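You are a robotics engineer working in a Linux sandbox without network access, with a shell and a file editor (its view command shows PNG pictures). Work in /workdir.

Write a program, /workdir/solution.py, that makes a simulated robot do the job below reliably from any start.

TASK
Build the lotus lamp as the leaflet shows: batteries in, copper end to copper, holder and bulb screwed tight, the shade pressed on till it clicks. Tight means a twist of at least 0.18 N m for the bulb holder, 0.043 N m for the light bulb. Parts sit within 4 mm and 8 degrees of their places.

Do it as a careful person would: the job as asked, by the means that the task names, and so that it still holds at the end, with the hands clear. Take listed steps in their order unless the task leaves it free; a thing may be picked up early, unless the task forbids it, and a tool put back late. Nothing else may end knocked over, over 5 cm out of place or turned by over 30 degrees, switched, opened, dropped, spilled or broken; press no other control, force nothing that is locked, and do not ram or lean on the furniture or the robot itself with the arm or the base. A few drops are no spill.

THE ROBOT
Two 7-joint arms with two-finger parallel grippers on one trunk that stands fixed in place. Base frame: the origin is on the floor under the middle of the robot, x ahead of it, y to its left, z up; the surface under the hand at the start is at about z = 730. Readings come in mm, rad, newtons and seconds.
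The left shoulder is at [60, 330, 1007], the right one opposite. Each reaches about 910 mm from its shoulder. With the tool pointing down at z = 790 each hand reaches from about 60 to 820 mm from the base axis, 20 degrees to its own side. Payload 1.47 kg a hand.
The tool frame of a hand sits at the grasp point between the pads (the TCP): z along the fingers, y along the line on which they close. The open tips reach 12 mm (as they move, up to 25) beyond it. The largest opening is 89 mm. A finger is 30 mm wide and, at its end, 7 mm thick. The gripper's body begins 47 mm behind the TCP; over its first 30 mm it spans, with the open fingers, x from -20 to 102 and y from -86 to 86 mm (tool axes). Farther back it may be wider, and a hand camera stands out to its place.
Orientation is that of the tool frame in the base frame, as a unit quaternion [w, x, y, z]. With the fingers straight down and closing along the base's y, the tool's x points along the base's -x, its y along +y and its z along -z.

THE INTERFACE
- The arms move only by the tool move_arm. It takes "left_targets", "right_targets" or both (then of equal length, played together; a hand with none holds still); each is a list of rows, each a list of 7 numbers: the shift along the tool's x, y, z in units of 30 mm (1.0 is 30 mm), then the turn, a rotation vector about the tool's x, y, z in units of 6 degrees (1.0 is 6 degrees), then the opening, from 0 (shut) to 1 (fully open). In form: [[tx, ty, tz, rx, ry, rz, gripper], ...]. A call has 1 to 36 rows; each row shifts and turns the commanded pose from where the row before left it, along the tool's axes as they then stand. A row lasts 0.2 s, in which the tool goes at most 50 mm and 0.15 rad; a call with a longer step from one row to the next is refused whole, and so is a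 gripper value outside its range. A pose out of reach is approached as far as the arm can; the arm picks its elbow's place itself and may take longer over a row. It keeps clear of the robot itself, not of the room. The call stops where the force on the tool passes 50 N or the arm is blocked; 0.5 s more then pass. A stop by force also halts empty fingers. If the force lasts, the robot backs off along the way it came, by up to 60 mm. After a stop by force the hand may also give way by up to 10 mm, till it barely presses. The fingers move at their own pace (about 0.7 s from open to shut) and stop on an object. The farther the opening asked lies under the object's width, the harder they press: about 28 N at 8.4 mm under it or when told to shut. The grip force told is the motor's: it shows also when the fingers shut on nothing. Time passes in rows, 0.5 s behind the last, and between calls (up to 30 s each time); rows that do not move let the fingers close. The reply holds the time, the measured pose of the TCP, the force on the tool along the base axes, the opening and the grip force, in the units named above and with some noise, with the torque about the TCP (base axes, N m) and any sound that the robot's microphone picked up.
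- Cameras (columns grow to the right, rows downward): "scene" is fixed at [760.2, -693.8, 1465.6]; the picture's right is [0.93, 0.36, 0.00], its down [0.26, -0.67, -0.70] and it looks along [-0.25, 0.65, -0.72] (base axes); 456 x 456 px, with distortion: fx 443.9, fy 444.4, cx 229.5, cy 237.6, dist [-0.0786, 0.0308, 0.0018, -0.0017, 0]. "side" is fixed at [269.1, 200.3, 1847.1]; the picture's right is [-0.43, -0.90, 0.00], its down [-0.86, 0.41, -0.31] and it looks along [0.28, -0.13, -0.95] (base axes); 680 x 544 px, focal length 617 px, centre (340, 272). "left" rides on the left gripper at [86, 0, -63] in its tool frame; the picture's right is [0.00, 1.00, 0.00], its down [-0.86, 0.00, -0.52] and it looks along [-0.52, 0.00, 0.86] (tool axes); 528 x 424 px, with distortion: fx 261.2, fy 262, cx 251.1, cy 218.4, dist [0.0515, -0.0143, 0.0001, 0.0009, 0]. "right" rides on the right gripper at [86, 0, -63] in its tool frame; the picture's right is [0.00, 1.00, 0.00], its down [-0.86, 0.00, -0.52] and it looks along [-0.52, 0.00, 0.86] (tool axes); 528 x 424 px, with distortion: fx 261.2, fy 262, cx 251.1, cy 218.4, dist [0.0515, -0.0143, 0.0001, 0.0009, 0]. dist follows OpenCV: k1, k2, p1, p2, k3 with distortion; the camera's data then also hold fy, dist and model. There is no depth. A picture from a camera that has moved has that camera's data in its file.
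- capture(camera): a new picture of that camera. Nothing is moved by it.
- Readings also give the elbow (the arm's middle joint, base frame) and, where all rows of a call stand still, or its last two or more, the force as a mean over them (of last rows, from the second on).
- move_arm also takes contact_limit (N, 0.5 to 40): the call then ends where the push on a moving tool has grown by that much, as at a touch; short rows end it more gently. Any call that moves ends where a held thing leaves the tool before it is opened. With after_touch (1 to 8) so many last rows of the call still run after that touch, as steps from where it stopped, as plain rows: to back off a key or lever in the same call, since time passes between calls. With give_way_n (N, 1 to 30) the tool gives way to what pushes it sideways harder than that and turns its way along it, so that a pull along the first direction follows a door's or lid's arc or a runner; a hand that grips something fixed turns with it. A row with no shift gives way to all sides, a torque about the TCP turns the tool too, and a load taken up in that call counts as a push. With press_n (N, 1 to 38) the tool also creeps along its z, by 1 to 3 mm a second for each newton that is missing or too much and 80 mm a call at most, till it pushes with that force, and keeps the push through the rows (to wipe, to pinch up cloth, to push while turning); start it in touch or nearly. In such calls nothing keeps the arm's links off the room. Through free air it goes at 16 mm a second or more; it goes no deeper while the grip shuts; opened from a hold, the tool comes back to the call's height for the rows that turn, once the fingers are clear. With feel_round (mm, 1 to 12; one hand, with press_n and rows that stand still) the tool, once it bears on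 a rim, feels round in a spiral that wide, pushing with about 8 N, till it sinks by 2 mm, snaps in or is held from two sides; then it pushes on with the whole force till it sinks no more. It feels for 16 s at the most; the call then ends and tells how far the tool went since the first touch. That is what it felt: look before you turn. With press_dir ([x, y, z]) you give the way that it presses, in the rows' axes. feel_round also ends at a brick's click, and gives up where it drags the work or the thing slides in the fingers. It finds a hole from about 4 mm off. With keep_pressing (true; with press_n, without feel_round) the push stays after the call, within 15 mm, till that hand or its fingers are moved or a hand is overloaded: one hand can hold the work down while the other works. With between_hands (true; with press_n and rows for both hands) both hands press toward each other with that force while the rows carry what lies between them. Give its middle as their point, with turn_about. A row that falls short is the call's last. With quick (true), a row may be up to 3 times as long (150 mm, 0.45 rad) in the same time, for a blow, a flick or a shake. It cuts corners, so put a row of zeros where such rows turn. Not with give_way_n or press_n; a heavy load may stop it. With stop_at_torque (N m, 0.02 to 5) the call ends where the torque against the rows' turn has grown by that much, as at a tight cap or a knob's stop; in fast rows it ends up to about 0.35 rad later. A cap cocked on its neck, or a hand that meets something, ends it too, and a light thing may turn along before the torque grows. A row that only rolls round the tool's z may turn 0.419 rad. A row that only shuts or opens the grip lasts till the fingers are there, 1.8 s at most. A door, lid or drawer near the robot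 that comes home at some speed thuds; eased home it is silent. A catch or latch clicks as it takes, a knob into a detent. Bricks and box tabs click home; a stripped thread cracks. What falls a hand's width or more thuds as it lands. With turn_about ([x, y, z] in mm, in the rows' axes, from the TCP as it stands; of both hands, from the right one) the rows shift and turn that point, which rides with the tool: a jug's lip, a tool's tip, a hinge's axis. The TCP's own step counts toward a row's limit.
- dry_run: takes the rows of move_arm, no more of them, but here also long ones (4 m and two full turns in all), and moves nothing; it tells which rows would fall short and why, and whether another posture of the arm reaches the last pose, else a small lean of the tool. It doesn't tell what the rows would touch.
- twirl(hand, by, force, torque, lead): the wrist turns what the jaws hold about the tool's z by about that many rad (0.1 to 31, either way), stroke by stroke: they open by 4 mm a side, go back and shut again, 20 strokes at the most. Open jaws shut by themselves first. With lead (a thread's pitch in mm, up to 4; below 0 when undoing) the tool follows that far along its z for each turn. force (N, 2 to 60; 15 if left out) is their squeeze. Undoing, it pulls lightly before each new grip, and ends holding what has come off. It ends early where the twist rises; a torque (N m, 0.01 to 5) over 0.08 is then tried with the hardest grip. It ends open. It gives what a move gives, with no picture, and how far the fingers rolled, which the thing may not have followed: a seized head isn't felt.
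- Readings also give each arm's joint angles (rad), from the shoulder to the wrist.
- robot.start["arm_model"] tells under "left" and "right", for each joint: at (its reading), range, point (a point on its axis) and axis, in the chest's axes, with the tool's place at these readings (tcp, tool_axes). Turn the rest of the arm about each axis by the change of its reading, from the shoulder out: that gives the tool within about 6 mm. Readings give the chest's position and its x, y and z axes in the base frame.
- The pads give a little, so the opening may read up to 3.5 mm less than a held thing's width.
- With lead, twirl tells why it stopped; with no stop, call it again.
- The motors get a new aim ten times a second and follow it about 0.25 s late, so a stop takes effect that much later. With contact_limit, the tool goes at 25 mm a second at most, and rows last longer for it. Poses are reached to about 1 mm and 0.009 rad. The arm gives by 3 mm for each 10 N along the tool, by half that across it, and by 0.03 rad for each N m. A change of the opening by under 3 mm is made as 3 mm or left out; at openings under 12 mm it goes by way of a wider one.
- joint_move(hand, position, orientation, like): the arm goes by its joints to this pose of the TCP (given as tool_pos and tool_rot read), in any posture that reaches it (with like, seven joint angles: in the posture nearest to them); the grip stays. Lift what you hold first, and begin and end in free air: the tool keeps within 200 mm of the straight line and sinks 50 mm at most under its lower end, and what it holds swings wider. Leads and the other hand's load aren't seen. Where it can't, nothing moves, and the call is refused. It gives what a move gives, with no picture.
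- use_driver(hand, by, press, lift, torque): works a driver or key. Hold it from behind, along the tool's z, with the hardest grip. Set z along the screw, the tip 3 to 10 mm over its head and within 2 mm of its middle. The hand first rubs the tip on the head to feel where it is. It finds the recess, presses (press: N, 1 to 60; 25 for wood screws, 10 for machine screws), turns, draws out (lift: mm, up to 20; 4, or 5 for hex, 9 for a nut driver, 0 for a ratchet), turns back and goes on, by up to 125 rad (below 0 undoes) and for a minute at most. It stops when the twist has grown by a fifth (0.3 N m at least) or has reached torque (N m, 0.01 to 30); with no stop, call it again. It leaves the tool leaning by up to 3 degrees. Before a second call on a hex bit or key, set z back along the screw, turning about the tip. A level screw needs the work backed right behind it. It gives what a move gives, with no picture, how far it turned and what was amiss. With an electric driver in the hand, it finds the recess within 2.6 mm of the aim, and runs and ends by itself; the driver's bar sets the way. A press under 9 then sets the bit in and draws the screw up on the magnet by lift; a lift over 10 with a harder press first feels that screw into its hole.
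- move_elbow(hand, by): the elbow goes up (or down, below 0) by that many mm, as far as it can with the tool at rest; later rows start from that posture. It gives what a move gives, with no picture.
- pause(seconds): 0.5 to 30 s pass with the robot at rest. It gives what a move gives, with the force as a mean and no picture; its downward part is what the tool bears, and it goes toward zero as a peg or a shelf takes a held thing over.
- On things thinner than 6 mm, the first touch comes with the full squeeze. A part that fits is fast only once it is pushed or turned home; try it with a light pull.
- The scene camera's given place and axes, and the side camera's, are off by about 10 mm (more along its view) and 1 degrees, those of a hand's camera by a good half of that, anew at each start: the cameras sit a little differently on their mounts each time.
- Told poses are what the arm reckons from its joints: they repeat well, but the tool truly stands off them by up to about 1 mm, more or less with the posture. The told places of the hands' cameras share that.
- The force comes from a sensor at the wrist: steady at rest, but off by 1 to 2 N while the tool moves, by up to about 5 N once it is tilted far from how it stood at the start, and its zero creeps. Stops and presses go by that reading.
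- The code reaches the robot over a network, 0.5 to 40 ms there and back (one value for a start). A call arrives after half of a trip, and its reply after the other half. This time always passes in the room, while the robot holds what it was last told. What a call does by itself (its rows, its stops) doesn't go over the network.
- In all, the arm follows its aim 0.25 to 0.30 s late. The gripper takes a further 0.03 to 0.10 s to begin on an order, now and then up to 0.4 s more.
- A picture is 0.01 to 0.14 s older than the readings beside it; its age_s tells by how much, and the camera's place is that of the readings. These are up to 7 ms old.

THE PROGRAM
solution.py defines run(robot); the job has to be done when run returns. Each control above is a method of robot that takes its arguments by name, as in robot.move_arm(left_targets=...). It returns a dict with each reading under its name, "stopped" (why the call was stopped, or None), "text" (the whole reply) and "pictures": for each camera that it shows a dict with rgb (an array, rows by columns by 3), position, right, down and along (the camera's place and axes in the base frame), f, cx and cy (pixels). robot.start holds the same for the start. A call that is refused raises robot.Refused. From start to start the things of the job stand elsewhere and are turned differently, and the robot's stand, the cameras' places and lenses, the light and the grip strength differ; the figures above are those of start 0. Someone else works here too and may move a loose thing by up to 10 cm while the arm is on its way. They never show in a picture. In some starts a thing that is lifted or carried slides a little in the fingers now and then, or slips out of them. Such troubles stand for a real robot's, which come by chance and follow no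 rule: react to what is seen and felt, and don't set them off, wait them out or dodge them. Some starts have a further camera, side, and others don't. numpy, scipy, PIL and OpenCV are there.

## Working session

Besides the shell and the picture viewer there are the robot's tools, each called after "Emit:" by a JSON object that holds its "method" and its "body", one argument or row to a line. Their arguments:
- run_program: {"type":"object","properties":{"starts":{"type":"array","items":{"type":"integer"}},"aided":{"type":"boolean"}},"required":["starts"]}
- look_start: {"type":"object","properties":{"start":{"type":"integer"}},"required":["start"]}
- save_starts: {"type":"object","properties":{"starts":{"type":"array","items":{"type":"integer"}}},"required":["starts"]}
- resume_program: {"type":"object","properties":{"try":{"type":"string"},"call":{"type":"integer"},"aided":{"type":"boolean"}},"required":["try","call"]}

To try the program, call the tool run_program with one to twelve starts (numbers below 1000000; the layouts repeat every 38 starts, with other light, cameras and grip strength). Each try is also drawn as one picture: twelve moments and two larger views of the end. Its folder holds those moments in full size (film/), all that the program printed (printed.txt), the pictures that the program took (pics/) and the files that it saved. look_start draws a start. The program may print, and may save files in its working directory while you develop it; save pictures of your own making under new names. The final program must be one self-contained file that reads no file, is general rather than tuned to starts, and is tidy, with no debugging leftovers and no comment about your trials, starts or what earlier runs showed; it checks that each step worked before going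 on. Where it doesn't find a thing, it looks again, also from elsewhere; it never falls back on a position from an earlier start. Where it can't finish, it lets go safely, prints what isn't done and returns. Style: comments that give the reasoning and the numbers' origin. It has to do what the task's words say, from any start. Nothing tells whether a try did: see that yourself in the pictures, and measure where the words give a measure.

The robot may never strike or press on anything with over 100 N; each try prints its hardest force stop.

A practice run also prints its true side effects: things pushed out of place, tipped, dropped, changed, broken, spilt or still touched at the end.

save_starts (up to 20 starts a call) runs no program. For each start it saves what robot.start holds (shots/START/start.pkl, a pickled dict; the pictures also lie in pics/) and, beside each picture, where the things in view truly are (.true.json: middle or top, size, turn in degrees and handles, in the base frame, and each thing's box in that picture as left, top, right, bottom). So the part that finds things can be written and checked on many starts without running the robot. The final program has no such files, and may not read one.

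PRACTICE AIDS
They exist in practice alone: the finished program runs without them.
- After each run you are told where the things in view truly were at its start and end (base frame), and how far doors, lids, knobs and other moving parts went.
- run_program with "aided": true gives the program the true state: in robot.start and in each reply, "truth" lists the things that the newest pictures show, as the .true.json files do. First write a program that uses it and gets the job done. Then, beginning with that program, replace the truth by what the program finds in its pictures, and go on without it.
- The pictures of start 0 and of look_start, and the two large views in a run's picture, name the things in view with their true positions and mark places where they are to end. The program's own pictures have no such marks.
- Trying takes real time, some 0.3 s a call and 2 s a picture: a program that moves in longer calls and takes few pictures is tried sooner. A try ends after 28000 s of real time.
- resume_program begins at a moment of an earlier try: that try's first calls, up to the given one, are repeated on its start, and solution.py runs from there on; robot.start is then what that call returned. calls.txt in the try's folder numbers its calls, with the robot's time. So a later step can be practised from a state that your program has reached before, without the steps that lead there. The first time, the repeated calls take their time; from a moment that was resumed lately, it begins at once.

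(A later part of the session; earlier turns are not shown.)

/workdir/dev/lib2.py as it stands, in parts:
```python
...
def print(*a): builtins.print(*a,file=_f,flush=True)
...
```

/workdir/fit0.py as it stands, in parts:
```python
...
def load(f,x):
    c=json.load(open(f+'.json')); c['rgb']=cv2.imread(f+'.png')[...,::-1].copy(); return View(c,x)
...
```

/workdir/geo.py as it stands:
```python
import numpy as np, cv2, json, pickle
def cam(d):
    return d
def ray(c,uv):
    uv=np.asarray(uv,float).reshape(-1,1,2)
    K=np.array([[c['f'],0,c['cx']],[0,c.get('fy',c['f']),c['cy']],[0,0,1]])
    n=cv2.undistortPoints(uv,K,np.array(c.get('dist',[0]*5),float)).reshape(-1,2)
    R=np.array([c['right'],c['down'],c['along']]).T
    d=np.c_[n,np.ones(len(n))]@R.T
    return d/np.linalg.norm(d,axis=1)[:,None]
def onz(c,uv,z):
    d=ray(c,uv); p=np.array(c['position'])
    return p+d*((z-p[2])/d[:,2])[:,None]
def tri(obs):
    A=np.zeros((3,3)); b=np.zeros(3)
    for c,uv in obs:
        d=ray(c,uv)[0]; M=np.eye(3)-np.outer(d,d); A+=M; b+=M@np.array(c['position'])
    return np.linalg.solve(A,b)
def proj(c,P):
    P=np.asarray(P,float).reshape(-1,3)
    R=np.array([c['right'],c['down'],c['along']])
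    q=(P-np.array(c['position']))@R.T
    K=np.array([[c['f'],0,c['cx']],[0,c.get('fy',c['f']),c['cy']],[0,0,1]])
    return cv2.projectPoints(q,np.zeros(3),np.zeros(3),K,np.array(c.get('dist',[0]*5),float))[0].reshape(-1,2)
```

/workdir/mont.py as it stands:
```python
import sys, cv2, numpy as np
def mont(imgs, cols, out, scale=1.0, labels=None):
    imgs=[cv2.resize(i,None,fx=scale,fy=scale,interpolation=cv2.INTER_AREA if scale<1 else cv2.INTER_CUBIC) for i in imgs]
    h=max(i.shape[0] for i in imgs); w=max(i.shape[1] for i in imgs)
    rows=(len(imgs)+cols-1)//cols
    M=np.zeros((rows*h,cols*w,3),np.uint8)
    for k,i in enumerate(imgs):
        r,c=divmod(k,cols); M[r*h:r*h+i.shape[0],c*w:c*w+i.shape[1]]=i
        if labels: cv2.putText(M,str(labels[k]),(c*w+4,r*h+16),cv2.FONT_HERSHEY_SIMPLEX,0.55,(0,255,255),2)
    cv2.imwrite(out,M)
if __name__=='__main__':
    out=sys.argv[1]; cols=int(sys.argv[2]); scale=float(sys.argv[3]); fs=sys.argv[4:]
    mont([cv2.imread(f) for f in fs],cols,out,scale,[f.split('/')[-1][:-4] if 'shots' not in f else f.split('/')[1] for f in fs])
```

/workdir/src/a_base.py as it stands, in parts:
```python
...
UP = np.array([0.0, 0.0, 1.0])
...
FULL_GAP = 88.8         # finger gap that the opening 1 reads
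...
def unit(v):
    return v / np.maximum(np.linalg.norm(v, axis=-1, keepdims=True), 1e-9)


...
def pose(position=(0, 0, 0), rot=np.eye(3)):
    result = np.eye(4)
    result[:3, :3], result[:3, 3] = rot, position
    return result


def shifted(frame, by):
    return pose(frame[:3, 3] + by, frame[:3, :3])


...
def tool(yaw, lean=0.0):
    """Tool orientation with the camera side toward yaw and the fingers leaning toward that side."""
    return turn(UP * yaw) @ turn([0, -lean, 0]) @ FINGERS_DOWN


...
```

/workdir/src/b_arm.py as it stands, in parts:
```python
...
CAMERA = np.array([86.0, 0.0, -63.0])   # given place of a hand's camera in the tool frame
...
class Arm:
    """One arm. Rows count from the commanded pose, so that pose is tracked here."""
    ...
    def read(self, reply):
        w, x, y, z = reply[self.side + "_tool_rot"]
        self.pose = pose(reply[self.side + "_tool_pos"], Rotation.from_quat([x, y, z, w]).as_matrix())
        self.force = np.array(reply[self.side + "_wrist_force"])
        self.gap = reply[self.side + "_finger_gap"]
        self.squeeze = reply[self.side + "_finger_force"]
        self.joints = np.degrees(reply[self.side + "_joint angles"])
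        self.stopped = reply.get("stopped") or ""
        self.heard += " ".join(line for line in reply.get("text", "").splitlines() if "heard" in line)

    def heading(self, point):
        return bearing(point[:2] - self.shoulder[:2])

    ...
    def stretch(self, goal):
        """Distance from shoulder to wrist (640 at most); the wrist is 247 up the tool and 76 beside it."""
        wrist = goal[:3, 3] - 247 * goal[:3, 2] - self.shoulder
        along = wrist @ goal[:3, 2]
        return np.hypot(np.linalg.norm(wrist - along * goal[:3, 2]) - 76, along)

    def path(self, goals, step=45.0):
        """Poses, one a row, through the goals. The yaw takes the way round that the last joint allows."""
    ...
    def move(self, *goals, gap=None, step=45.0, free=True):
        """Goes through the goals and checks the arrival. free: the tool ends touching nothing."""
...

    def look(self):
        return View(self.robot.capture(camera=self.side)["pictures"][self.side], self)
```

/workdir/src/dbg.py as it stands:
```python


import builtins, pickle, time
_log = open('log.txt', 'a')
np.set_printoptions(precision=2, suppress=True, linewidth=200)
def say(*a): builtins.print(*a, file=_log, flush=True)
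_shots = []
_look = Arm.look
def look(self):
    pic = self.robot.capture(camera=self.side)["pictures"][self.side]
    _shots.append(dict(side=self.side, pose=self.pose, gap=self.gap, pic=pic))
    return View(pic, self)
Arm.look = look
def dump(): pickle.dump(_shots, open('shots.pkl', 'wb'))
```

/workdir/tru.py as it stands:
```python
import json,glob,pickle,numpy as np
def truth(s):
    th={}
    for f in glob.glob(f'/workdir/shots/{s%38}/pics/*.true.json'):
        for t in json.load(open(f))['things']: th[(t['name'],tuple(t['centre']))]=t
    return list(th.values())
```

```bash
cd /workdir && cat dev/lib2.py | head -150; echo ------; cat dev/e16.py; echo -----; cat ortho.py; cat lay.py; ls runs/020_start27 runs/020_start27/pics | head -60
```

```text
import numpy as np, cv2, pickle
from scipy.spatial.transform import Rotation as Rot
np.set_printoptions(precision=2, suppress=True, linewidth=150)
def rz(d): return Rot.from_euler('z',d,degrees=True).as_matrix()
def ry(d): return Rot.from_euler('y',d,degrees=True).as_matrix()
def rx(d): return Rot.from_euler('x',d,degrees=True).as_matrix()
R0=np.diag([1.,-1.,-1.])
def tool(psi=0,lean=0): return rz(psi)@ry(-lean)@R0      # lean>0: fingers point to the camera's side, camera up
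def q2R(q): return Rot.from_quat([q[1],q[2],q[3],q[0]]).as_matrix()
def R2q(R):
    q=Rot.from_matrix(R).as_quat(); return [float(q[3]),float(q[0]),float(q[1]),float(q[2])]
CAM=np.array([86.,0,-63])
SH={'left':np.array([60,330,1007.]),'right':np.array([60,-330,1007.])}
def split(R):
    z=R[:,2]; ax=np.cross([0,0,-1.],z); s=np.linalg.norm(ax)
    sw=ax/s*np.arctan2(s,-z[2]) if s>1e-9 else np.zeros(3)
    x=Rot.from_rotvec(-sw).apply(R[:,0])
    return sw,np.degrees(np.arctan2(x[1],x[0]))
def wrap(a): return (a+180)%360-180
def heading(h,p): d=np.array(p)[:2]-SH[h][:2]; return np.degrees(np.arctan2(d[1],d[0]))
class Bot:
    def __init__(s,robot):
        s.r=robot; s.last=dict(robot.start); s.log=[]; s.verbose=True
        s.grip={h:min(1,s.last[h+'_finger_gap']/88.8) if s.last[h+'_finger_force']<5 else 0. for h in SH}
        s.cmd={h:s.pose(h) for h in SH}; s.lost={h:True for h in SH}; s.aim={h:s.pose(h)[1] for h in SH}
    def upd(s,rep):
        s.last.update(rep); return rep
    def pose(s,h): return np.array(s.last[h+'_tool_pos'],float), q2R(s.last[h+'_tool_rot'])
    def path(s,h,p,R,step,rstep,long=True):
        p0,Ra=s.cmd[h]; p=np.array(p,float)
        w0,a0=split(Ra); w1,a1=split(R)
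        j7=np.degrees(s.last[h+'_joint angles'][6])
        ref=heading(h,p0)+(j7 if h=='left' else -j7); a0=ref+wrap(a0-ref)
        ref=heading(h,p); b1=ref+wrap(a1-ref)
        a1=b1 if long else a0+wrap(a1-a0)
        n=max(1,int(np.ceil(max(np.linalg.norm(p-p0)/step,np.hypot(np.linalg.norm(w1-w0),np.radians(a1-a0))/rstep))))
        return [(p0+(p-p0)*t,Rot.from_rotvec(w0+(w1-w0)*t).as_matrix()@rz(a0+(a1-a0)*t)@R0) for t in np.arange(1,n+1)/n]
    def go(s,h,p=None,R=None,g=None,step=45,rstep=0.13,still=0,long=True,**kw):
        if p is None: p=s.cmd[h][0]
        if R is None: R=s.aim[h]; long=False
        else: s.aim[h]=R
        if g is not None: s.grip[h]=g
        P=s.path(h,p,R,step,rstep,long); P+=[P[-1]]*still
        while P:
            rows=[]; pa,Ra=s.cmd[h]; start=pa
            for pb,Rb in P[:36]:
                rows.append([float(v) for v in [*(Ra.T@(pb-pa)/30),*(np.degrees(Rot.from_matrix(Ra.T@Rb).as_rotvec())/6),s.grip[h]]]); pa,Ra=pb,Rb
            rows=[[0. if abs(v)<1e-7 else v for v in r] for r in rows]
            P=P[36:]
            rep=s.upd(s.r.move_arm(**{h+'_targets':rows},**kw)); s.cmd[h]=(pa,Ra)
            if rep['stopped'] or 'out of reach' in rep['text'] or 'press_n' in kw or 'give_way_n' in kw:
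                q=s.pose(h)[0]; s.lost[h]=True
                if 'contact_limit' in kw and np.linalg.norm(pa-start)>0:
                    d=(pa-start)/np.linalg.norm(pa-start); s.cmd[h]=(start+d*((q-start)@d),Ra); s.lost[h]=False
                else: s.cmd[h]=s.pose(h)
                break
            if still and np.linalg.norm(np.array(rep[h+'_wrist_force']))<2.5 and np.linalg.norm(pa-start)>0:
                q,Q=s.pose(h); k=1 if s.lost[h] else .35; s.lost[h]=False
                s.cmd[h]=(pa+k*(q-pa),Rot.from_rotvec(k*Rot.from_matrix(Q@Ra.T).as_rotvec()).as_matrix()@Ra)
        s.show(h,rep,p,R)
        return rep
    def show(s,h,rep,p=None,R=None):
        p1,R1=s.pose(h)
        ex=[l for l in rep['text'].split('\n') if not any(k in l for k in ('tool_','elbow','joint angles','joints allow','chest','finger_','wrist_','clock','mean force'))]
        if s.verbose: print(h[0],p1,'e',(p1-p).round(1) if p is not None else '','%.2f'%np.degrees(Rot.from_matrix(R.T@R1).magnitude()) if R is not None else '','F',rep[h+'_wrist_force'],'T',rep[h+'_wrist_torque'],'gap',rep[h+'_finger_gap'],rep[h+'_finger_force'],'j7 %.2f'%rep[h+'_joint angles'][6],'t',rep['clock'],[e[:250] for e in ex] or '')
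    def call(s,h,name,**kw):
        rep=s.upd(getattr(s.r,name)(hand=h,**kw)); s.cmd[h]=s.pose(h); s.lost[h]=True; s.show(h,rep); return rep
    def sync(s,h): s.cmd[h]=s.pose(h)
    def camto(s,h,c,R,**kw): return s.go(h,np.array(c)-R@CAM,R,**kw)
    def cap(s,h,tag=''):
        rep=s.r.capture(camera=h); pic=rep['pictures'][h]
        s.log.append(dict(pic=pic,hand=h,tag=tag,rep={k:v for k,v in rep.items() if k!='pictures'},last={k:v for k,v in s.last.items() if k!='pictures'}))
        return pic
    def truth(s,name=None):
        rep=s.r.capture(camera='side'); T=[t for t in rep['truth'] if name in (None,t['name'])]
        print('      TRUE',name,[(t['centre'],t['yaw'],t['tilt']) for t in T]); return T
    def seen(s,cam):
        rep=s.r.capture(camera=cam); print('      SEEN',[(t['name'],t['centre'],t['size'],t['yaw'],t['tilt']) for t in rep['truth'] if any(k in t['name'] for k in ('bulb','shade','foot'))])
    def save(s): pickle.dump(s.log,open('log.pkl','wb'))
import builtins
_f=open('log.txt','a')
def print(*a): builtins.print(*a,file=_f,flush=True)
def dirv(d): return np.array([np.cos(np.radians(d)),np.sin(np.radians(d)),0])
EZ=np.array([0,0,1.])
------
def run(robot):
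    b=Bot(robot); h='right'
    b.go('left',[400,330,1060]); b.go('left',[400,330,1060],tool(0),still=1)
    b.go(h,[400,-250,1030],tool(0),still=1)
    F=np.array([555.3,78.8,0.]); u=dirv(24); v=dirv(114)
    R=tool(-66,50); b.go('left',F+EZ*760-R[:,2]*170,R,still=1)
    for c,psi,side in (((384,-119),12,-1),((397,-182),192,1)):
        print('== battery')
        R=tool(psi,36); c=np.array([*c,743.])
        corner=c-dirv(psi)*3-EZ*5.5
        p=corner-R@np.array([-15,0,25.])
        b.go(h,p+EZ*100,R,g=28/89,still=1); b.go(h,p+EZ*15,still=2); b.go(h,p,step=5,contact_limit=5); b.go(h,g=0,still=1)
        inhand=b.pose(h)[1].T@(c-b.pose(h)[0])
        b.go(h,p+EZ*120); b.cap(h,'bat')
        roll=Rot.from_rotvec(u*np.radians(-10*side)).as_matrix()
        R=roll@tool(24,36); pitch=Rot.from_rotvec(v*np.radians(7)).as_matrix(); R1=pitch@R
        seat=F+v*25*side+EZ*751
        p=seat-R@inhand; p1=seat+EZ*11.5-R1@inhand
        b.go(h,p1+EZ*100-u*90,R1)
        b.go(h,p1+EZ*20-u*60)
        b.go(h,p1+EZ*10-u*4,still=2); b.go(h,p1-u*4,step=3,contact_limit=3); b.cap('left')
        b.go(h,p1+u*3,step=.7,contact_limit=2); b.cap('left'); b.cap(h)
        du=(b.pose(h)[0]-p1)@u; print('du',du)
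        b.go(h,p+u*(du-.2)+EZ*7,R,step=2,rstep=.03,contact_limit=4); b.cap('left')
        b.go(h,p+u*(du-.2)-EZ*2,step=2,contact_limit=4); b.cap('left'); b.truth('battery')
        b.go(h,g=18/89,still=2); b.cap('left')
        b.go(h,p+EZ*20,still=1); b.truth('battery')
        q=seat+EZ*7-R@np.array([-15,0,25.])
        b.go(h,q+EZ*10,g=0,still=2); b.go(h,q-EZ*3,step=2,contact_limit=3); b.cap('left')
        for k in range(8):
            r=b.go(h,b.cmd[h][0]-EZ*1.5,step=1)
            if r[h+'_wrist_force'][2]>35 or 'heard' in r['text'] or r['stopped']: break
        b.go(h,q+EZ*15,still=1); b.cap('left')
        b.go(h,p+EZ*30-u*60); b.cap(h); b.truth('battery'); b.truth('lamp foot')
        b.go(h,p+EZ*110-u*90)
        b.go(h,[400,-200,900],tool(0),still=1)
    b.save()
-----
from geo import *
from mont import mont
from scipy.spatial.transform import Rotation as Rot
def fix(c,x):
    c=dict(c); R=np.array([c['right'],c['down'],c['along']]).T
    c['position']=np.array(c['position'])+R@x[:3]; R=R@Rot.from_rotvec(np.radians(x[3:])).as_matrix()
    c['right'],c['down'],c['along']=R.T; return c
def ld(f,x):
    c=fix(json.load(open(f+'.json')),np.array(x)); c['bgr']=cv2.imread(f+'.png'); return c
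def plane(c,o,a,b,half,S,grid=10,gamma=0.7):
    u,v=np.meshgrid(np.arange(-half*S,half*S)/S,np.arange(-half*S,half*S)/S)
    P=np.array(o)+u[...,None]*np.array(a)-v[...,None]*np.array(b)
    uv=proj(c,P.reshape(-1,3)).reshape(*u.shape,2).astype(np.float32)
    w=cv2.remap(c['bgr'],uv[...,0],uv[...,1],cv2.INTER_CUBIC); w=(255*(w/255.)**gamma).astype(np.uint8)
    if grid:
        for k in range(-half//grid*grid,half+1,grid):
            col=(0,0,255) if k==0 else (160,100,0)
            q=int((k+half)*S); o2=w.copy(); cv2.line(o2,(q,0),(q,2000),col,1); cv2.line(o2,(0,q),(2000,q),col,1); w=cv2.addWeighted(w,.5,o2,.5,0)
    return w
X0=[-2.293,4.602,7.982,0.698,0.541,-0.063]
if __name__=='__main__':
    f=lambda n: ld(f'runs/005_start0/pics/{n}_right',X0)
    ex,ey,ez=np.eye(3)
    ims=[plane(f('040'),[455,-309,747],ex,ey,40,6),plane(f('042'),[340,-368,752],ex,ey,40,6),plane(f('044'),[532,-85,770],ex,ey,40,6),plane(f('033'),[532,-85,756],np.array([-.36,.93,0]),ez,40,6),
     plane(f('037'),[410,-275,746],ex,ey,40,6),plane(f('033'),[384,-119,743],ex,ey,40,6),
     plane(ld('runs/006_start0/pics/027_right',X0),[555,79,756],np.array([np.cos(.4189),np.sin(.4189),0]),np.array([-np.sin(.4189),np.cos(.4189),0]),40,6),
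     plane(ld('runs/006_start0/pics/025_right',X0),[555,79,948],np.array([-np.sin(.4189),np.cos(.4189),0]),ez,40,6)]
    mont(ims,4,'tmp/a.png')
import json,glob,numpy as np,cv2
from geo import *
from mont import mont
ims=[]
for s in range(38):
    c=json.load(open(f'shots/{s}/pics/000_side.json')); im=cv2.imread(f'shots/{s}/pics/000_side.png')
    S=.2*1.0
    y,x=np.meshgrid(np.arange(750,-600,-1/S/1.25*1.0),np.arange(1000,200,-1/S/1.25*1.0))
    uv=proj(c,np.stack([x,y,0*x+736],-1).reshape(-1,3)).reshape(*x.shape,2).astype(np.float32)
    w=cv2.remap(im,uv[...,0],uv[...,1],cv2.INTER_LINEAR)
    th={}
    for f in glob.glob(f'shots/{s}/pics/*.true.json'):
        for t in json.load(open(f))['things']: th[(t['name'],tuple(t['centre']))]=t
    P=lambda p:(int((750-p[1])*.25),int((1000-p[0])*.25))
    for t in th.values(): cv2.circle(w,P(t['centre']),max(2,int(t['size'][0]/8)),(0,0,255) if t['name']=='lamp foot' else (255,255,0),1)
    for sh in ((60,330),(60,-330)): cv2.circle(w,P(sh),int(640*.25),(0,255,255),1)
    ims.append(w)
mont(ims[:20],4,'tmp/a.png',1,list(range(20))); mont(ims[20:],4,'tmp/b.png',1,list(range(20,38)))
runs/020_start27:
calls.txt
film
film.png
log.txt
pics
printed.txt
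shots.pkl
solution.py

runs/020_start27/pics:
000_left.json
000_left.png
000_right.json
000_right.png
000_scene.json
000_scene.png
000_side.json
000_side.png
010_left.json
010_left.png
012_left.json
012_left.png
015_left.json
015_left.png
017_left.json
017_left.png
019_left.json
019_left.png
022_left.json
022_left.png
024_left.json
024_left.png
026_left.json
026_left.png
030_right.json
030_right.png
032_right.json
032_right.png
035_right.json
035_right.png
037_right.json
037_right.png
039_right.json
039_right.png
042_right.json
042_right.png
044_right.json
044_right.png
046_right.json
046_right.png
```

View /workdir/start0/pics/000_scene.png

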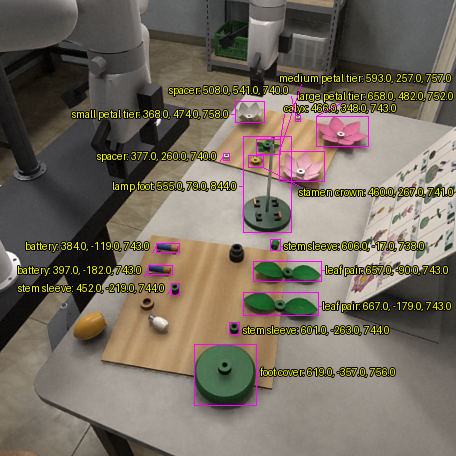

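View /workdir/start0/pics/000_side.png

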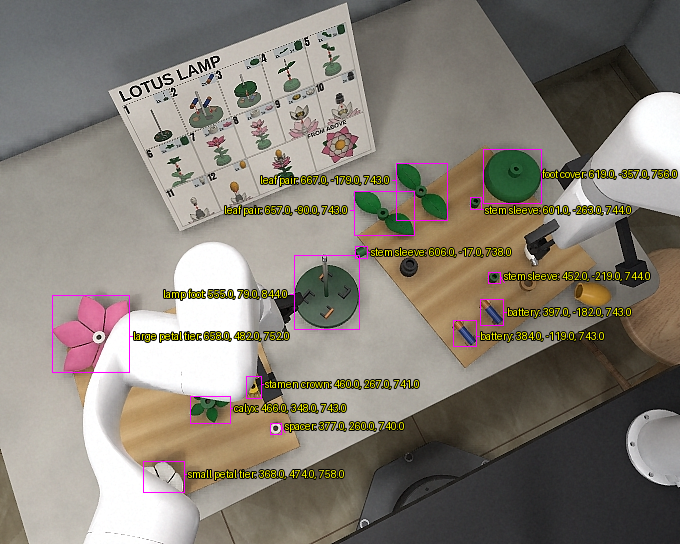

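```bash
cd /workdir && python3 - <<'E'
from tru import *
import collections
D=collections.defaultdict(list)
for s in range(38):
    for t in truth(s): D[t['name']].append(t['centre']+[t['yaw'],t['tilt'],s])
for k,v in D.items():
    v=np.array(v); print(k,len(v),'x',v[:,0].min(),v[:,0].max(),'y',v[:,1].min(),v[:,1].max(),'z',v[:,2].min(),v[:,2].max(),'tilt',np.sort(v[:,4])[-6:])
print(truth(0)[0])
E
python3 mont.py tmp/a.png 4 0.6 runs/020_start27/pics/0[1-4]*.png; cat runs/020_start27/log.txt; cat runs/020_start27/printed.txt | tail -20
```

```text
lamp foot 38 x 426.0 729.0 y -28.0 198.0 z 844.0 844.0 tilt [0. 0. 0. 0. 0. 0.]
battery 76 x 340.0 566.0 y -234.0 31.0 z 743.0 743.0 tilt [90. 90. 90. 90. 90. 90.]
foot cover 38 x 542.0 819.0 y -459.0 -210.0 z 754.0 756.0 tilt [5. 5. 6. 6. 6. 6.]
stem sleeve 114 x 263.0 773.0 y -439.0 67.0 z 738.0 744.0 tilt [90. 90. 90. 90. 90. 90.]
leaf pair 76 x 500.0 820.0 y -374.0 29.0 z 738.0 743.0 tilt [21. 21. 21. 22. 22. 22.]
calyx 38 x 321.0 621.0 y 241.0 625.0 z 743.0 743.0 tilt [0. 0. 0. 0. 0. 0.]
large petal tier 38 x 469.0 814.0 y 343.0 637.0 z 747.0 752.0 tilt [ 0.  0.  0.  0.  0. 11.]
spacer 76 x 297.0 722.0 y 116.0 656.0 z 734.0 740.0 tilt [31. 35. 36. 38. 41. 46.]
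medium petal tier 38 x 572.0 788.0 y 144.0 426.0 z 751.0 757.0 tilt [ 0.  2.  6. 18. 19. 20.]
small petal tier 38 x 312.0 589.0 y 363.0 646.0 z 758.0 758.0 tilt [0. 0. 0. 0. 0. 0.]
stamen crown 38 x 287.0 678.0 y 111.0 498.0 z 735.0 741.0 tilt [ 2. 10. 13. 13. 15. 17.]
{'name': 'lamp foot', 'centre': [555.0, 79.0, 844.0], 'size': [120.0, 120.0, 228.0], 'yaw': 114.0, 'tilt': 0, 'foot_top_z': [730.0, 958.0], 'box': [2, 150, 186, 363]}
[-35.29 -29.11  13.41 124.68   6.7   83.48 156.02]
[  68.58  -47.73  -41.2   124.62  -29.22   94.42 -144.21]
[  0.8  -28.82 -13.58 124.5   -6.7   83.71 -10.2 ]
[ 22.69 -31.68 -13.98 126.39  -7.22  84.8   11.29]
[  7.1  -38.1  -47.33 138.2   -2.01  51.28 -55.29] 350.5606858358998
[ -2.92 -56.61   2.18 160.89   2.58  44.58  -1.72] 238.44714045439446
[-16.1  -62.4   34.61 173.32  89.9   11.69 -61.82] 124.3765247589869
the left hand did not arrive (out of reach) [ 391.18  100.99 1030.  ] [ 415.1  335.5 1029.2]
[-16.21 -62.4   34.61 173.21  89.78  11.8  -61.71] 346.88880679437204
[-89.61 -33.4   97.92 106.11  43.6   42.   -15.7 ] 477.2596031825846
[-111.38  -14.73  101.01  111.73   41.48   43.49  -51.51] 454.05716957803435
[-123.47  -32.37  103.71   88.58   31.51   83.88  -20.8 ] 540.3171027552239
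[-127.88  -41.48   95.23  102.5    44.29   46.18   -3.5 ] 489.13497851881044
rest [-77.92 -42.    40.79 123.19  26.01  90.7  -44.81]
[ 28.42 -55.69 -45.89 145.99 -15.3   57.98 -44.81] 310.66744272544537
[ 29.11 -46.81  -4.53 156.7   -6.42  38.9    4.93] 260.11762530694915
[ 23.78 -43.77  -1.6  176.3   -9.28 -14.38   6.3 ] 156.8343603573003
[-17.42 -18.28  70.47 120.32 -11.4   49.68  64.8 ] 429.1493149148956
[-12.2   37.87  63.43  85.77 -55.12  52.31  41.6 ] 544.1981835290183
[-61.99  40.22  88.12 106.91 -44.12  44.98   4.53] 473.0988955141423
[-35.52  35.12  71.68  82.39 -33.17  85.77  20.28] 558.806217463605
[-69.61  12.2   73.28 111.73 -38.1   41.6   49.39] 456.17912791982747
rest [-113.62   46.7   139.8   124.9   -28.19   93.39   34.38]
```

View /workdir/tmp/a.png

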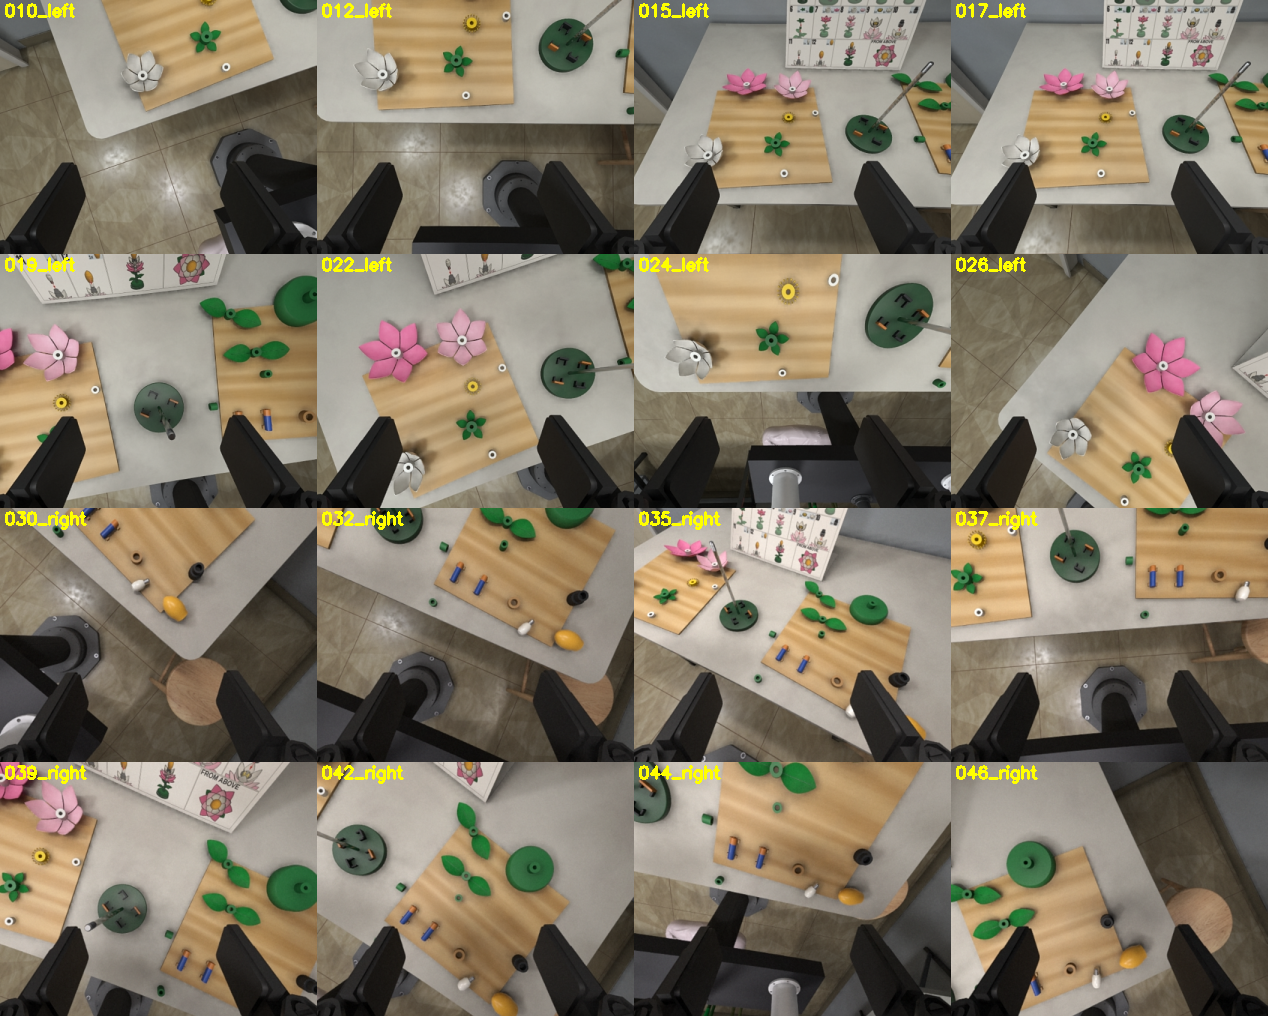

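```bash
cd /workdir && python3 - <<'E'
import re
s=open('src/b_arm.py').read()
s=s.replace('''        self.stopped = reply.get''','''        self.elbow = np.array(reply[self.side + "_elbow"])
        self.stopped = reply.get''')
s=s.replace('''    def look(self):''','''    def raise_elbow(self):
        """Long moves let the elbow wander sideways; on top it is clear of the work and of the other arm."""
        reach = self.pose[:3, 3] - 247 * self.pose[:3, 2] - self.shoulder
        if abs((self.elbow - self.shoulder) @ unit(np.cross(UP, reach))) > 90:
            self.read(self.robot.move_elbow(hand=self.side, by=300))

    def look(self):''')
open('src/b_arm.py','w').write(s)
E
cat > dev/s1.py <<'E'
def rest(arm): return pose([400, 60 + 370 * arm.sign, 1080], tool(0))
def survey_poses(arm):
    spots = [(520, 450, -45, 20), (520, 240, 30, 15), (600, 200, -10, 52), (510, 30, 45, 25), (720, 40, 10, 38), (720, 240, -25, 31), (680, 260, 0, 0), (700, 450, 25, 31)]
    for x, y, yaw, lean in spots:
        eye = np.array([x, 85 + y * arm.sign, 0.0]); rot = tool(arm.heading(eye) + yaw * arm.sign, lean)
        at = eye - rot @ CAMERA; at[2] = 1050
        yield pose(at, rot)
def run(robot):
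    arms = [Arm(robot, s) for s in ('left', 'right')]
    for arm in arms:
        up = shifted(arm.pose, UP * (1080 - arm.pose[2, 3]))
        arm.move(up, pose(rest(arm)[:3, 3], up[:3, :3]), gap=FULL_GAP); say(arm.joints)
    for arm in arms: arm.move(rest(arm)); say(arm.joints)
    for arm in arms:
        for g in survey_poses(arm):
            try: arm.move(g)
            except Trouble as e: say(e, g[:3, 3], arm.pose[:3, 3])
            arm.look(); j=arm.joints; p=arm.pose; arm.raise_elbow(); say(j.round(), round(arm.stretch(g)), arm.joints.round() if j is not arm.joints else '', (arm.pose-p)[:3,3], arm.stopped)
        arm.move(rest(arm)); arm.raise_elbow(); say('rest', arm.joints)
    dump()
E
cat src/a_base.py src/b_arm.py src/c_view.py src/dbg.py dev/s1.py > solution.py
cat > tmp/chk.py <<'E'
import sys; sys.path.insert(0,'.')
from solution import *
for s in ('left','right'):
    a=Arm.__new__(Arm); a.sign=1 if s=='left' else -1; a.shoulder=np.array([60,330*a.sign,1007.])
    print([round(a.stretch(g)) for g in survey_poses(a)], a.stretch(rest(a)))
E
python3 tmp/chk.py; rm -f log.txt
```

```text
[428, 385, 330, 413, 492, 496, 542, 507] 424.1545269758713
[397, 409, 366, 488, 555, 516, 558, 479] 415.21881634577176
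```

Emit:
{"method": "run_program", "body": {
  "starts": [40,43]
}}

```text
start 40: the program ran to its end; ended at 69 s after 40 calls; force stops 0; side effects: none; picture: runs/021_start40/film.png
truly, at the start (base frame, mm): lamp foot middle [664.0, 141.0, 844.0], turned -68.0 degrees; battery middle [463.0, -4.0, 743.0], turned -94.0 degrees; battery middle [458.0, -68.0, 743.0], turned -94.0 degrees; foot cover middle [573.0, -247.0, 756.0], turned 46.0 degrees; stem sleeve middle [578.0, 11.0, 744.0], turned 121.0 degrees; leaf pair middle [721.0, -96.0, 743.0], turned 103.0 degrees; stem sleeve middle [499.0, 30.0, 744.0], turned -131.0 degrees; leaf pair middle [589.0, -103.0, 743.0], turned -19.0 degrees; stem sleeve middle [428.0, -203.0, 744.0], turned 80.0 degrees; calyx middle [508.0, 407.0, 743.0], turned -89.0 degrees; large petal tier middle [630.0, 561.0, 752.0], turned -12.0 degrees; spacer middle [468.0, 468.0, 740.0], turned 10.0 degrees; medium petal tier middle [653.0, 313.0, 757.0], turned -89.0 degrees; spacer middle [398.0, 489.0, 738.0], turned 152.0 degrees; small petal tier middle [437.0, 597.0, 758.0], turned 49.0 degrees; stamen crown middle [454.0, 319.0, 741.0], turned -170.0 degrees
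truly, at the end (base frame, mm): lamp foot middle [664.0, 141.0, 844.0], turned -68.0 degrees; battery middle [463.0, -4.0, 743.0], turned -94.0 degrees; battery middle [458.0, -68.0, 743.0], turned -94.0 degrees; foot cover middle [573.0, -247.0, 756.0], turned 46.0 degrees; stem sleeve middle [578.0, 11.0, 744.0], turned 121.0 degrees; leaf pair middle [721.0, -96.0, 743.0], turned 103.0 degrees; stem sleeve middle [499.0, 30.0, 744.0], turned -131.0 degrees; leaf pair middle [589.0, -103.0, 743.0], turned -19.0 degrees; stem sleeve middle [428.0, -203.0, 744.0], turned 80.0 degrees; calyx middle [508.0, 407.0, 743.0], turned -89.0 degrees; large petal tier middle [630.0, 561.0, 752.0], turned -12.0 degrees; spacer middle [468.0, 468.0, 740.0], turned 10.0 degrees; medium petal tier middle [653.0, 313.0, 757.0], turned -89.0 degrees; spacer middle [398.0, 489.0, 738.0], turned 152.0 degrees; small petal tier middle [437.0, 597.0, 758.0], turned 49.0 degrees; stamen crown middle [454.0, 319.0, 741.0], turned -170.0 degrees

start 43: the program ran to its end; ended at 72 s after 41 calls; force stops 0; side effects: none; picture: runs/021_start43/film.png
truly, at the start (base frame, mm): lamp foot middle [616.0, 97.0, 844.0], turned 47.0 degrees; battery middle [531.0, -78.0, 743.0], turned -88.0 degrees; battery middle [533.0, -143.0, 743.0], turned -88.0 degrees; foot cover middle [777.0, -367.0, 754.0], turned -159.0 degrees; stem sleeve middle [657.0, -21.0, 738.0], turned 179.0 degrees; leaf pair middle [800.0, -158.0, 743.0], turned 38.0 degrees; stem sleeve middle [602.0, -67.0, 744.0], turned -114.0 degrees; leaf pair middle [630.0, -233.0, 743.0], turned -83.0 degrees; stem sleeve middle [570.0, -208.0, 744.0], turned -89.0 degrees; calyx middle [581.0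, 378.0, 743.0], turned -180.0 degrees; large petal tier middle [754.0, 453.0, 752.0], turned 4.0 degrees; spacer middle [722.0, 349.0, 740.0], turned 34.0 degrees; medium petal tier middle [787.0, 249.0, 757.0], turned 70.0 degrees; spacer middle [648.0, 258.0, 740.0], turned 108.0 degrees; small petal tier middle [535.0, 537.0, 758.0], turned -67.0 degrees; stamen crown middle [551.0, 280.0, 741.0], turned -58.0 degrees
truly, at the end (base frame, mm): lamp foot middle [616.0, 97.0, 844.0], turned 47.0 degrees; battery middle [531.0, -78.0, 743.0], turned -88.0 degrees; battery middle [533.0, -143.0, 743.0], turned -88.0 degrees; foot cover middle [777.0, -367.0, 754.0], turned -159.0 degrees; stem sleeve middle [657.0, -21.0, 738.0], turned 179.0 degrees; leaf pair middle [800.0, -158.0, 743.0], turned 38.0 degrees; stem sleeve middle [602.0, -67.0, 744.0], turned -114.0 degrees; leaf pair middle [630.0, -233.0, 743.0], turned -83.0 degrees; stem sleeve middle [570.0, -208.0, 744.0], turned -89.0 degrees; calyx middle [581.0, 378.0, 743.0], turned -180.0 degrees; large petal tier middle [754.0, 453.0, 752.0], turned 4.0 degrees; spacer middle [722.0, 349.0, 740.0], turned 34.0 degrees; medium petal tier middle [787.0, 249.0, 757.0], turned 70.0 degrees; spacer middle [648.0, 258.0, 740.0], turned 108.0 degrees; small petal tier middle [535.0, 537.0, 758.0], turned -67.0 degrees; stamen crown middle [551.0, 280.0, 741.0], turned -58.0 degrees
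```

```bash
cd /workdir && cat runs/021_start40/log.txt runs/021_start43/log.txt; python3 mont.py tmp/a.png 4 0.6 $(ls runs/021_start43/pics/*.png | grep -v 000_); grep -n elbow runs/021_start43/calls.txt | head
```

```text
[  2.12 -24.98 -14.5  121.81  -6.07  82.62 170.  ]
[  44.98  -32.37  -30.6   123.19  -15.93   85.6  -160.31]
[ 40.51 -35.52 -40.91 120.72 -22.52  87.72   6.3 ]
[  7.28 -26.59  -3.09 123.7   -1.32  82.91   4.98]
[ 50. -46. -65. 119. -32.  67. -26.] 428 [ -5. -14. -28. 121.  11.  60. -59.] [ 0.9  0.1 -0.2] 
[ -9. -25.  16. 131.  -2.  61.  37.] 385  [0. 0. 0.] 
[ 33. -14. -24. 140.  34.   1. -41.] 330  [0. 0. 0.] 
[-15. -21.  48. 124.  -5.  55.  54.] 413  [0. 0. 0.] 
[-22.  17.  45. 103. -36.  32.  36.] 492  [0. 0. 0.] 
[-62.  18.  63. 103.  -2.  41. -28.] 496  [0. 0. 0.] 
[-46.  16.  52.  90. -13.  80.   9.] 542  [0. 0. 0.] 
[-47.  14.  40.  99. -35.  47.  51.] 507  [0. 0. 0.] 
rest [-48.19 -26.99  24.41 121.41  11.    83.71 -27.39]
[ 14. -23. -28. 128.   6.  61. -56.] 397  [0. 0. 0.] 
[  9. -19.  18. 125.  -3.  60.  37.] 409  [0. 0. 0.] 
[ 39.  -5. -13. 131.  52.   5. -56.] 366  [0. 0. 0.] 
[ 21.   4.  32. 105. -27.  60.  68.] 488  [0. 0. 0.] 
[ 11.  28.  26.  84. -32.  36.  31.] 555  [0. 0. 0.] 
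[-32.  18.  47.  98.   2.  41. -30.] 516  [0. 0. 0.] 
[-17.  18.  38.  84. -12.  82.   7.] 558  [0. 0. 0.] 
[-22.   6.  26. 107. -27.  43.  47.] 479  [0. 0. 0.] 
rest [-17.88 -28.19  16.27 123.82   7.62  83.42  -4.18]
[-40.11 -26.01  18.39 121.98   8.31  82.79 155.79]
[-102.67   49.5   133.61  121.18  -33.69   96.31 -141.29]
[ -6.99 -24.41  -7.1  121.81  -3.21  82.39 -13.01]
[-139.29   31.23  152.41  123.3   -13.92   85.2    17.88]
[ -5. -14. -29. 121.  11.  60. -59.] 428  [0. 0. 0.] 
[ -9. -25.  16. 131.  -3.  61.  37.] 385  [0. 0. 0.] 
[ 33. -14. -24. 141.  32.   1. -41.] 330  [0. 0. 0.] 
[-17. -22.  48. 124.  -3.  55.  53.] 413  [0. 0. 0.] 
[-21.  16.  44. 103. -36.  32.  36.] 492  [0. 0. 0.] 
[-64.  19.  66. 103.  -4.  41. -27.] 496  [0. 0. 0.] 
[-47.  17.  54.  89. -14.  81.  10.] 542  [0. 0. 0.] 
[-49.  15.  41.  99. -35.  48.  51.] 507  [0. 0. 0.] 
rest [-48.87 -27.27  25.1  121.52  11.17  83.59 -27.5 ]
[-129.   40.  126.  127.  -21.   64.  -34.] 397 [-171.   22.  156.  128.    8.   61.  -58.] [ 0.3  0.6 -0.1] 
[-121.   20.  155.  125.  -21.   64.   51.] 409  [0. 0. 0.] 
[-90.  15. 109. 134. -17.   0.  -1.] 366  [0. 0. 0.] 
[-99.  -4. 150. 105. -21.  58.  65.] 488  [0. 0. 0.] 
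[-126.  -28.  152.   85.    9.   32.    7.] 555  [0. 0. 0.] 
[-140.  -16.  144.   96.   35.   48.  -50.] 516  [0. 0. 0.] 
[-131.  -19.  136.   84.   13.   81.   -9.] 558  [0. 0. 0.] 
[-121.  -10.  121.  108.  -10.   40.   36.] 479  [0. 0. 0.] 
rest [-147.82   29.28  158.31  123.59  -10.43   84.11   13.98]
25:25 50.7 s move_elbow
41:41 72.2 s move_elbow
```

View /workdir/tmp/a.png

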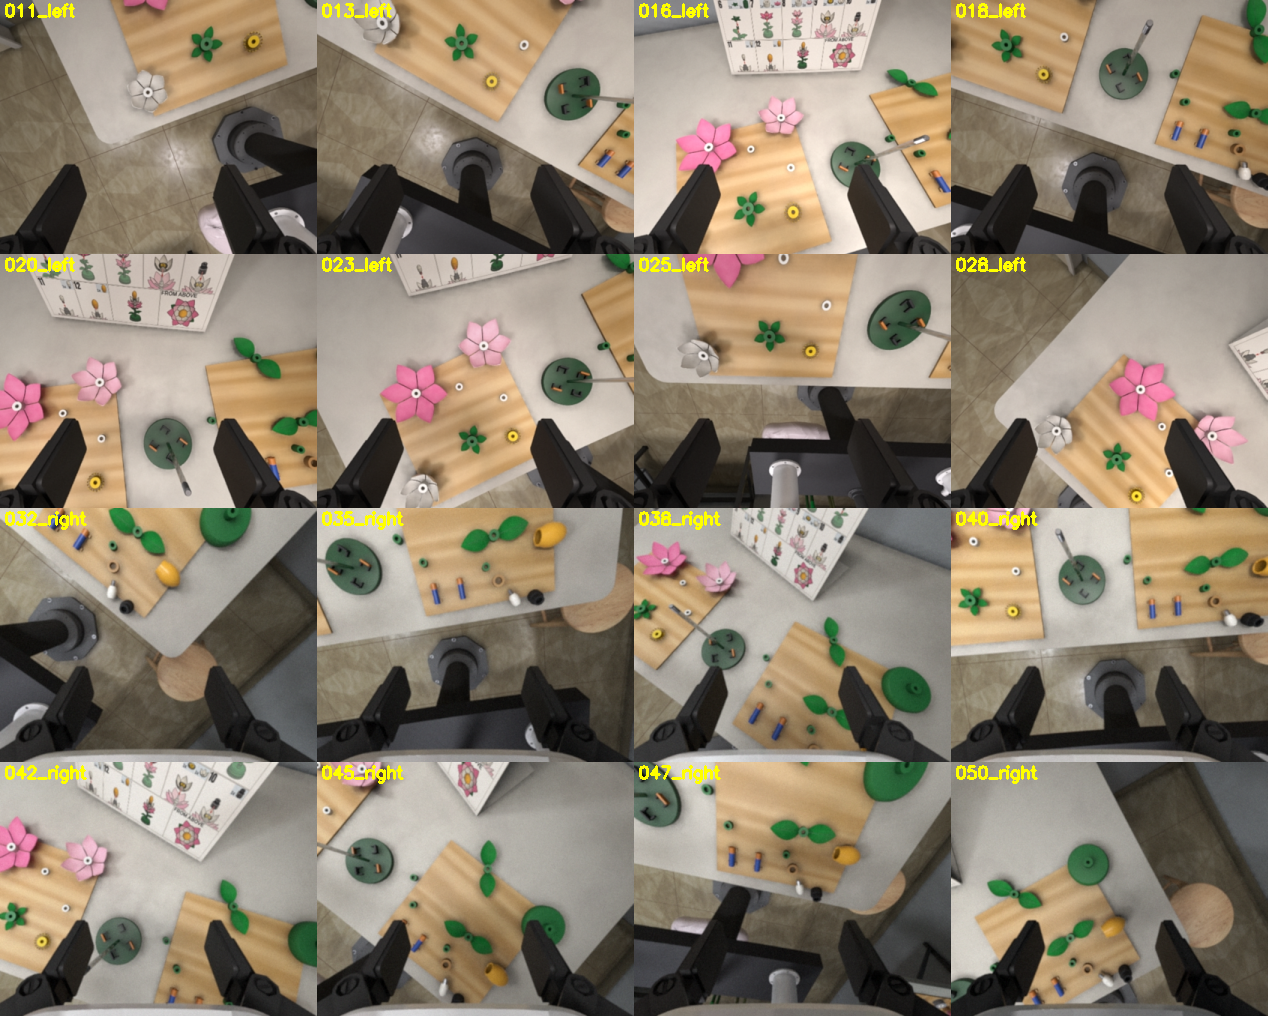

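```bash
cd /workdir && python3 - <<'E'
import pickle,numpy as np
np.set_printoptions(precision=2,suppress=True)
for s in (0,5):
    st=pickle.load(open(f'shots/{s}/start.pkl','rb'))
    for h in ('left','right'):
        m=st['arm_model'][h]
        js=m['joints'] if 'joints' in m else m
        print(h,[np.degrees(j['range']).round() for j in js] if isinstance(js,list) else js)
for s in range(38):
    st=pickle.load(open(f'shots/{s}/start.pkl','rb'))
    print(s,np.degrees(st['left_joint angles']).round(),np.degrees(st['right_joint angles']).round()) if s%4==1 else 0
E
```

```text
left {'at': [1.62193, -0.47211, -1.19189, 2.07275, -0.45605, 1.28317, -2.53143], 'range': [[-3.05433, 3.05433], [-2.02458, 2.05949], [-3.05433, 3.05433], [-0.05236, 3.15905], [-3.05433, 3.05433], [-1.65806, 3.10669], [-3.05433, 3.05433]], 'point': [[60.0, 330.0, 0.0], [60.0, 330.0, 0.0], [66.8, 463.1, 261.0], [114.6, 443.3, 269.8], [419.9, 272.2, 240.3], [419.9, 272.2, 240.3], [482.5, 228.7, 143.5]], 'axis': [[0.0, 0.0, -1.0], [0.9987, -0.0511, 0.0], [-0.0232, -0.4541, -0.8906], [0.4117, 0.8075, -0.4225], [-0.7875, 0.5485, 0.2811], [0.5717, 0.8205, 0.0003], [-0.0024, 0.0013, 1.0]], 'slides': [False, False, False, False, False, False, False], 'tcp': [482.8, 228.5, -6.3], 'tool_axes': [[-1.0, -0.0017, -0.0024], [-0.0017, 1.0, -0.0013], [0.0024, -0.0013, -1.0]]}
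right {'at': [1.36886, -0.60179, -0.78138, 2.1005, -0.41172, 1.50133, -2.42793], 'range': [[-3.05433, 3.05433], [-2.02458, 2.05949], [-3.05433, 3.05433], [-0.05236, 3.15905], [-3.05433, 3.05433], [-1.65806, 3.10669], [-3.05433, 3.05433]], 'point': [[60.0, -330.0, 0.0], [60.0, -330.0, 0.0], [26.7, -492.5, 241.5], [69.1, -469.8, 262.6], [351.4, -266.3, 309.6], [351.4, -266.3, 309.6], [408.8, -216.6, 212.6]], 'axis': [[0.0, 0.0, 1.0], [-0.9797, 0.2005, 0.0], [-0.1135, -0.5546, 0.8243], [-0.5792, 0.7111, 0.3987], [0.754, 0.6532, -0.0697], [-0.6548, 0.7558, -0.0005], [0.0001, -0.0006, -1.0]], 'slides': [False, False, False, False, False, False, False], 'tcp': [408.9, -216.7, 62.8], 'tool_axes': [[-1.0, -0.0003, -0.0001], [-0.0003, 1.0, -0.0006], [0.0001, -0.0006, -1.0]]}
left {'at': [0.77074, -0.31067, -0.13125, 2.06193, -0.04067, 1.38789, -2.48797], 'range': [[-3.05433, 3.05433], [-2.02458, 2.05949], [-3.05433, 3.05433], [-0.05236, 3.15905], [-3.05433, 3.05433], [-1.65806, 3.10669], [-3.05433, 3.05433]], 'point': [[60.0, 330.0, 0.0], [60.0, 330.0, 0.0], [-4.3, 392.4, 279.0], [36.1, 362.8, 294.9], [316.6, 152.1, 308.7], [316.6, 152.1, 308.7], [377.0, 105.9, 211.8]], 'axis': [[0.0, 0.0, -1.0], [0.6967, 0.7174, 0.0], [0.2193, -0.213, -0.9521], [0.6014, 0.798, -0.04], [-0.7809, 0.5976, 0.1819], [0.6077, 0.7941, 0.0], [-0.0001, 0.0, 1.0]], 'slides': [False, False, False, False, False, False, False], 'tcp': [377.0, 105.9, 62.0], 'tool_axes': [[-1.0, -0.0004, -0.0001], [-0.0004, 1.0, 0.0], [0.0001, 0.0, -1.0]]}
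right {'at': [1.34949, -0.65206, -0.76236, 2.11935, -0.43389, 1.531, -2.42391], 'range': [[-3.05433, 3.05433], [-2.02458, 2.05949], [-3.05433, 3.05433], [-0.05236, 3.15905], [-3.05433, 3.05433], [-1.65806, 3.10669], [-3.05433, 3.05433]], 'point': [[60.0, -330.0, 0.0], [60.0, -330.0, 0.0], [21.0, -503.5, 232.9], [63.0, -482.0, 255.9], [344.1, -279.3, 312.5], [344.1, -279.3, 312.5], [401.3, -229.3, 215.5]], 'axis': [[0.0, 0.0, 1.0], [-0.9756, 0.2195, 0.0], [-0.1332, -0.592, 0.7948], [-0.5851, 0.6943, 0.4191], [0.7521, 0.6579, -0.04], [-0.6584, 0.7527, -0.001], [0.0005, -0.0009, -1.0]], 'slides': [False, False, False, False, False, False, False], 'tcp': [401.4, -229.5, 65.7], 'tool_axes': [[-1.0, -0.001, -0.0005], [-0.001, 1.0, -0.0009], [0.0005, -0.0009, -1.0]]}
1 [  77.  -32.  -55.  127.  -27.   74. -145.] [  81.  -30.  -49.  126.  -23.   76. -139.]
5 [  44.  -18.   -8.  118.   -2.   80. -143.] [  77.  -37.  -44.  121.  -25.   88. -139.]
9 [  42.   -8.  -14.  121.   -2.   67. -151.] [ 101.  -27.  -74.  117.  -27.   73. -143.]
13 [  40.  -12.  -13.  114.   -3.   78. -152.] [  75.  -43.  -41.  122.  -27.   92. -139.]
17 [  39.  -15.  -14.  116.   -4.   79. -153.] [  82.  -28.  -47.  115.  -20.   86. -140.]
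21 [  39.  -17.  -15.  119.   -4.   78. -154.] [  83.  -23.  -50.  121.  -18.   75. -140.]
25 [  41.   -8.  -12.  116.   -2.   71. -150.] [ 101.  -32.  -85.  105.  -32.   79. -157.]
29 [  41.   -7.  -12.  118.   -1.   69. -150.] [  78.  -37.  -47.  128.  -27.   81. -138.]
33 [  40.  -12.  -13.  118.   -3.   73. -152.] [  75.  -41.  -41.  121.  -26.   92. -139.]
37 [  41.   -8.  -12.  115.   -2.   73. -150.] [  73.  -45.  -40.  124.  -27.   93. -139.]
```

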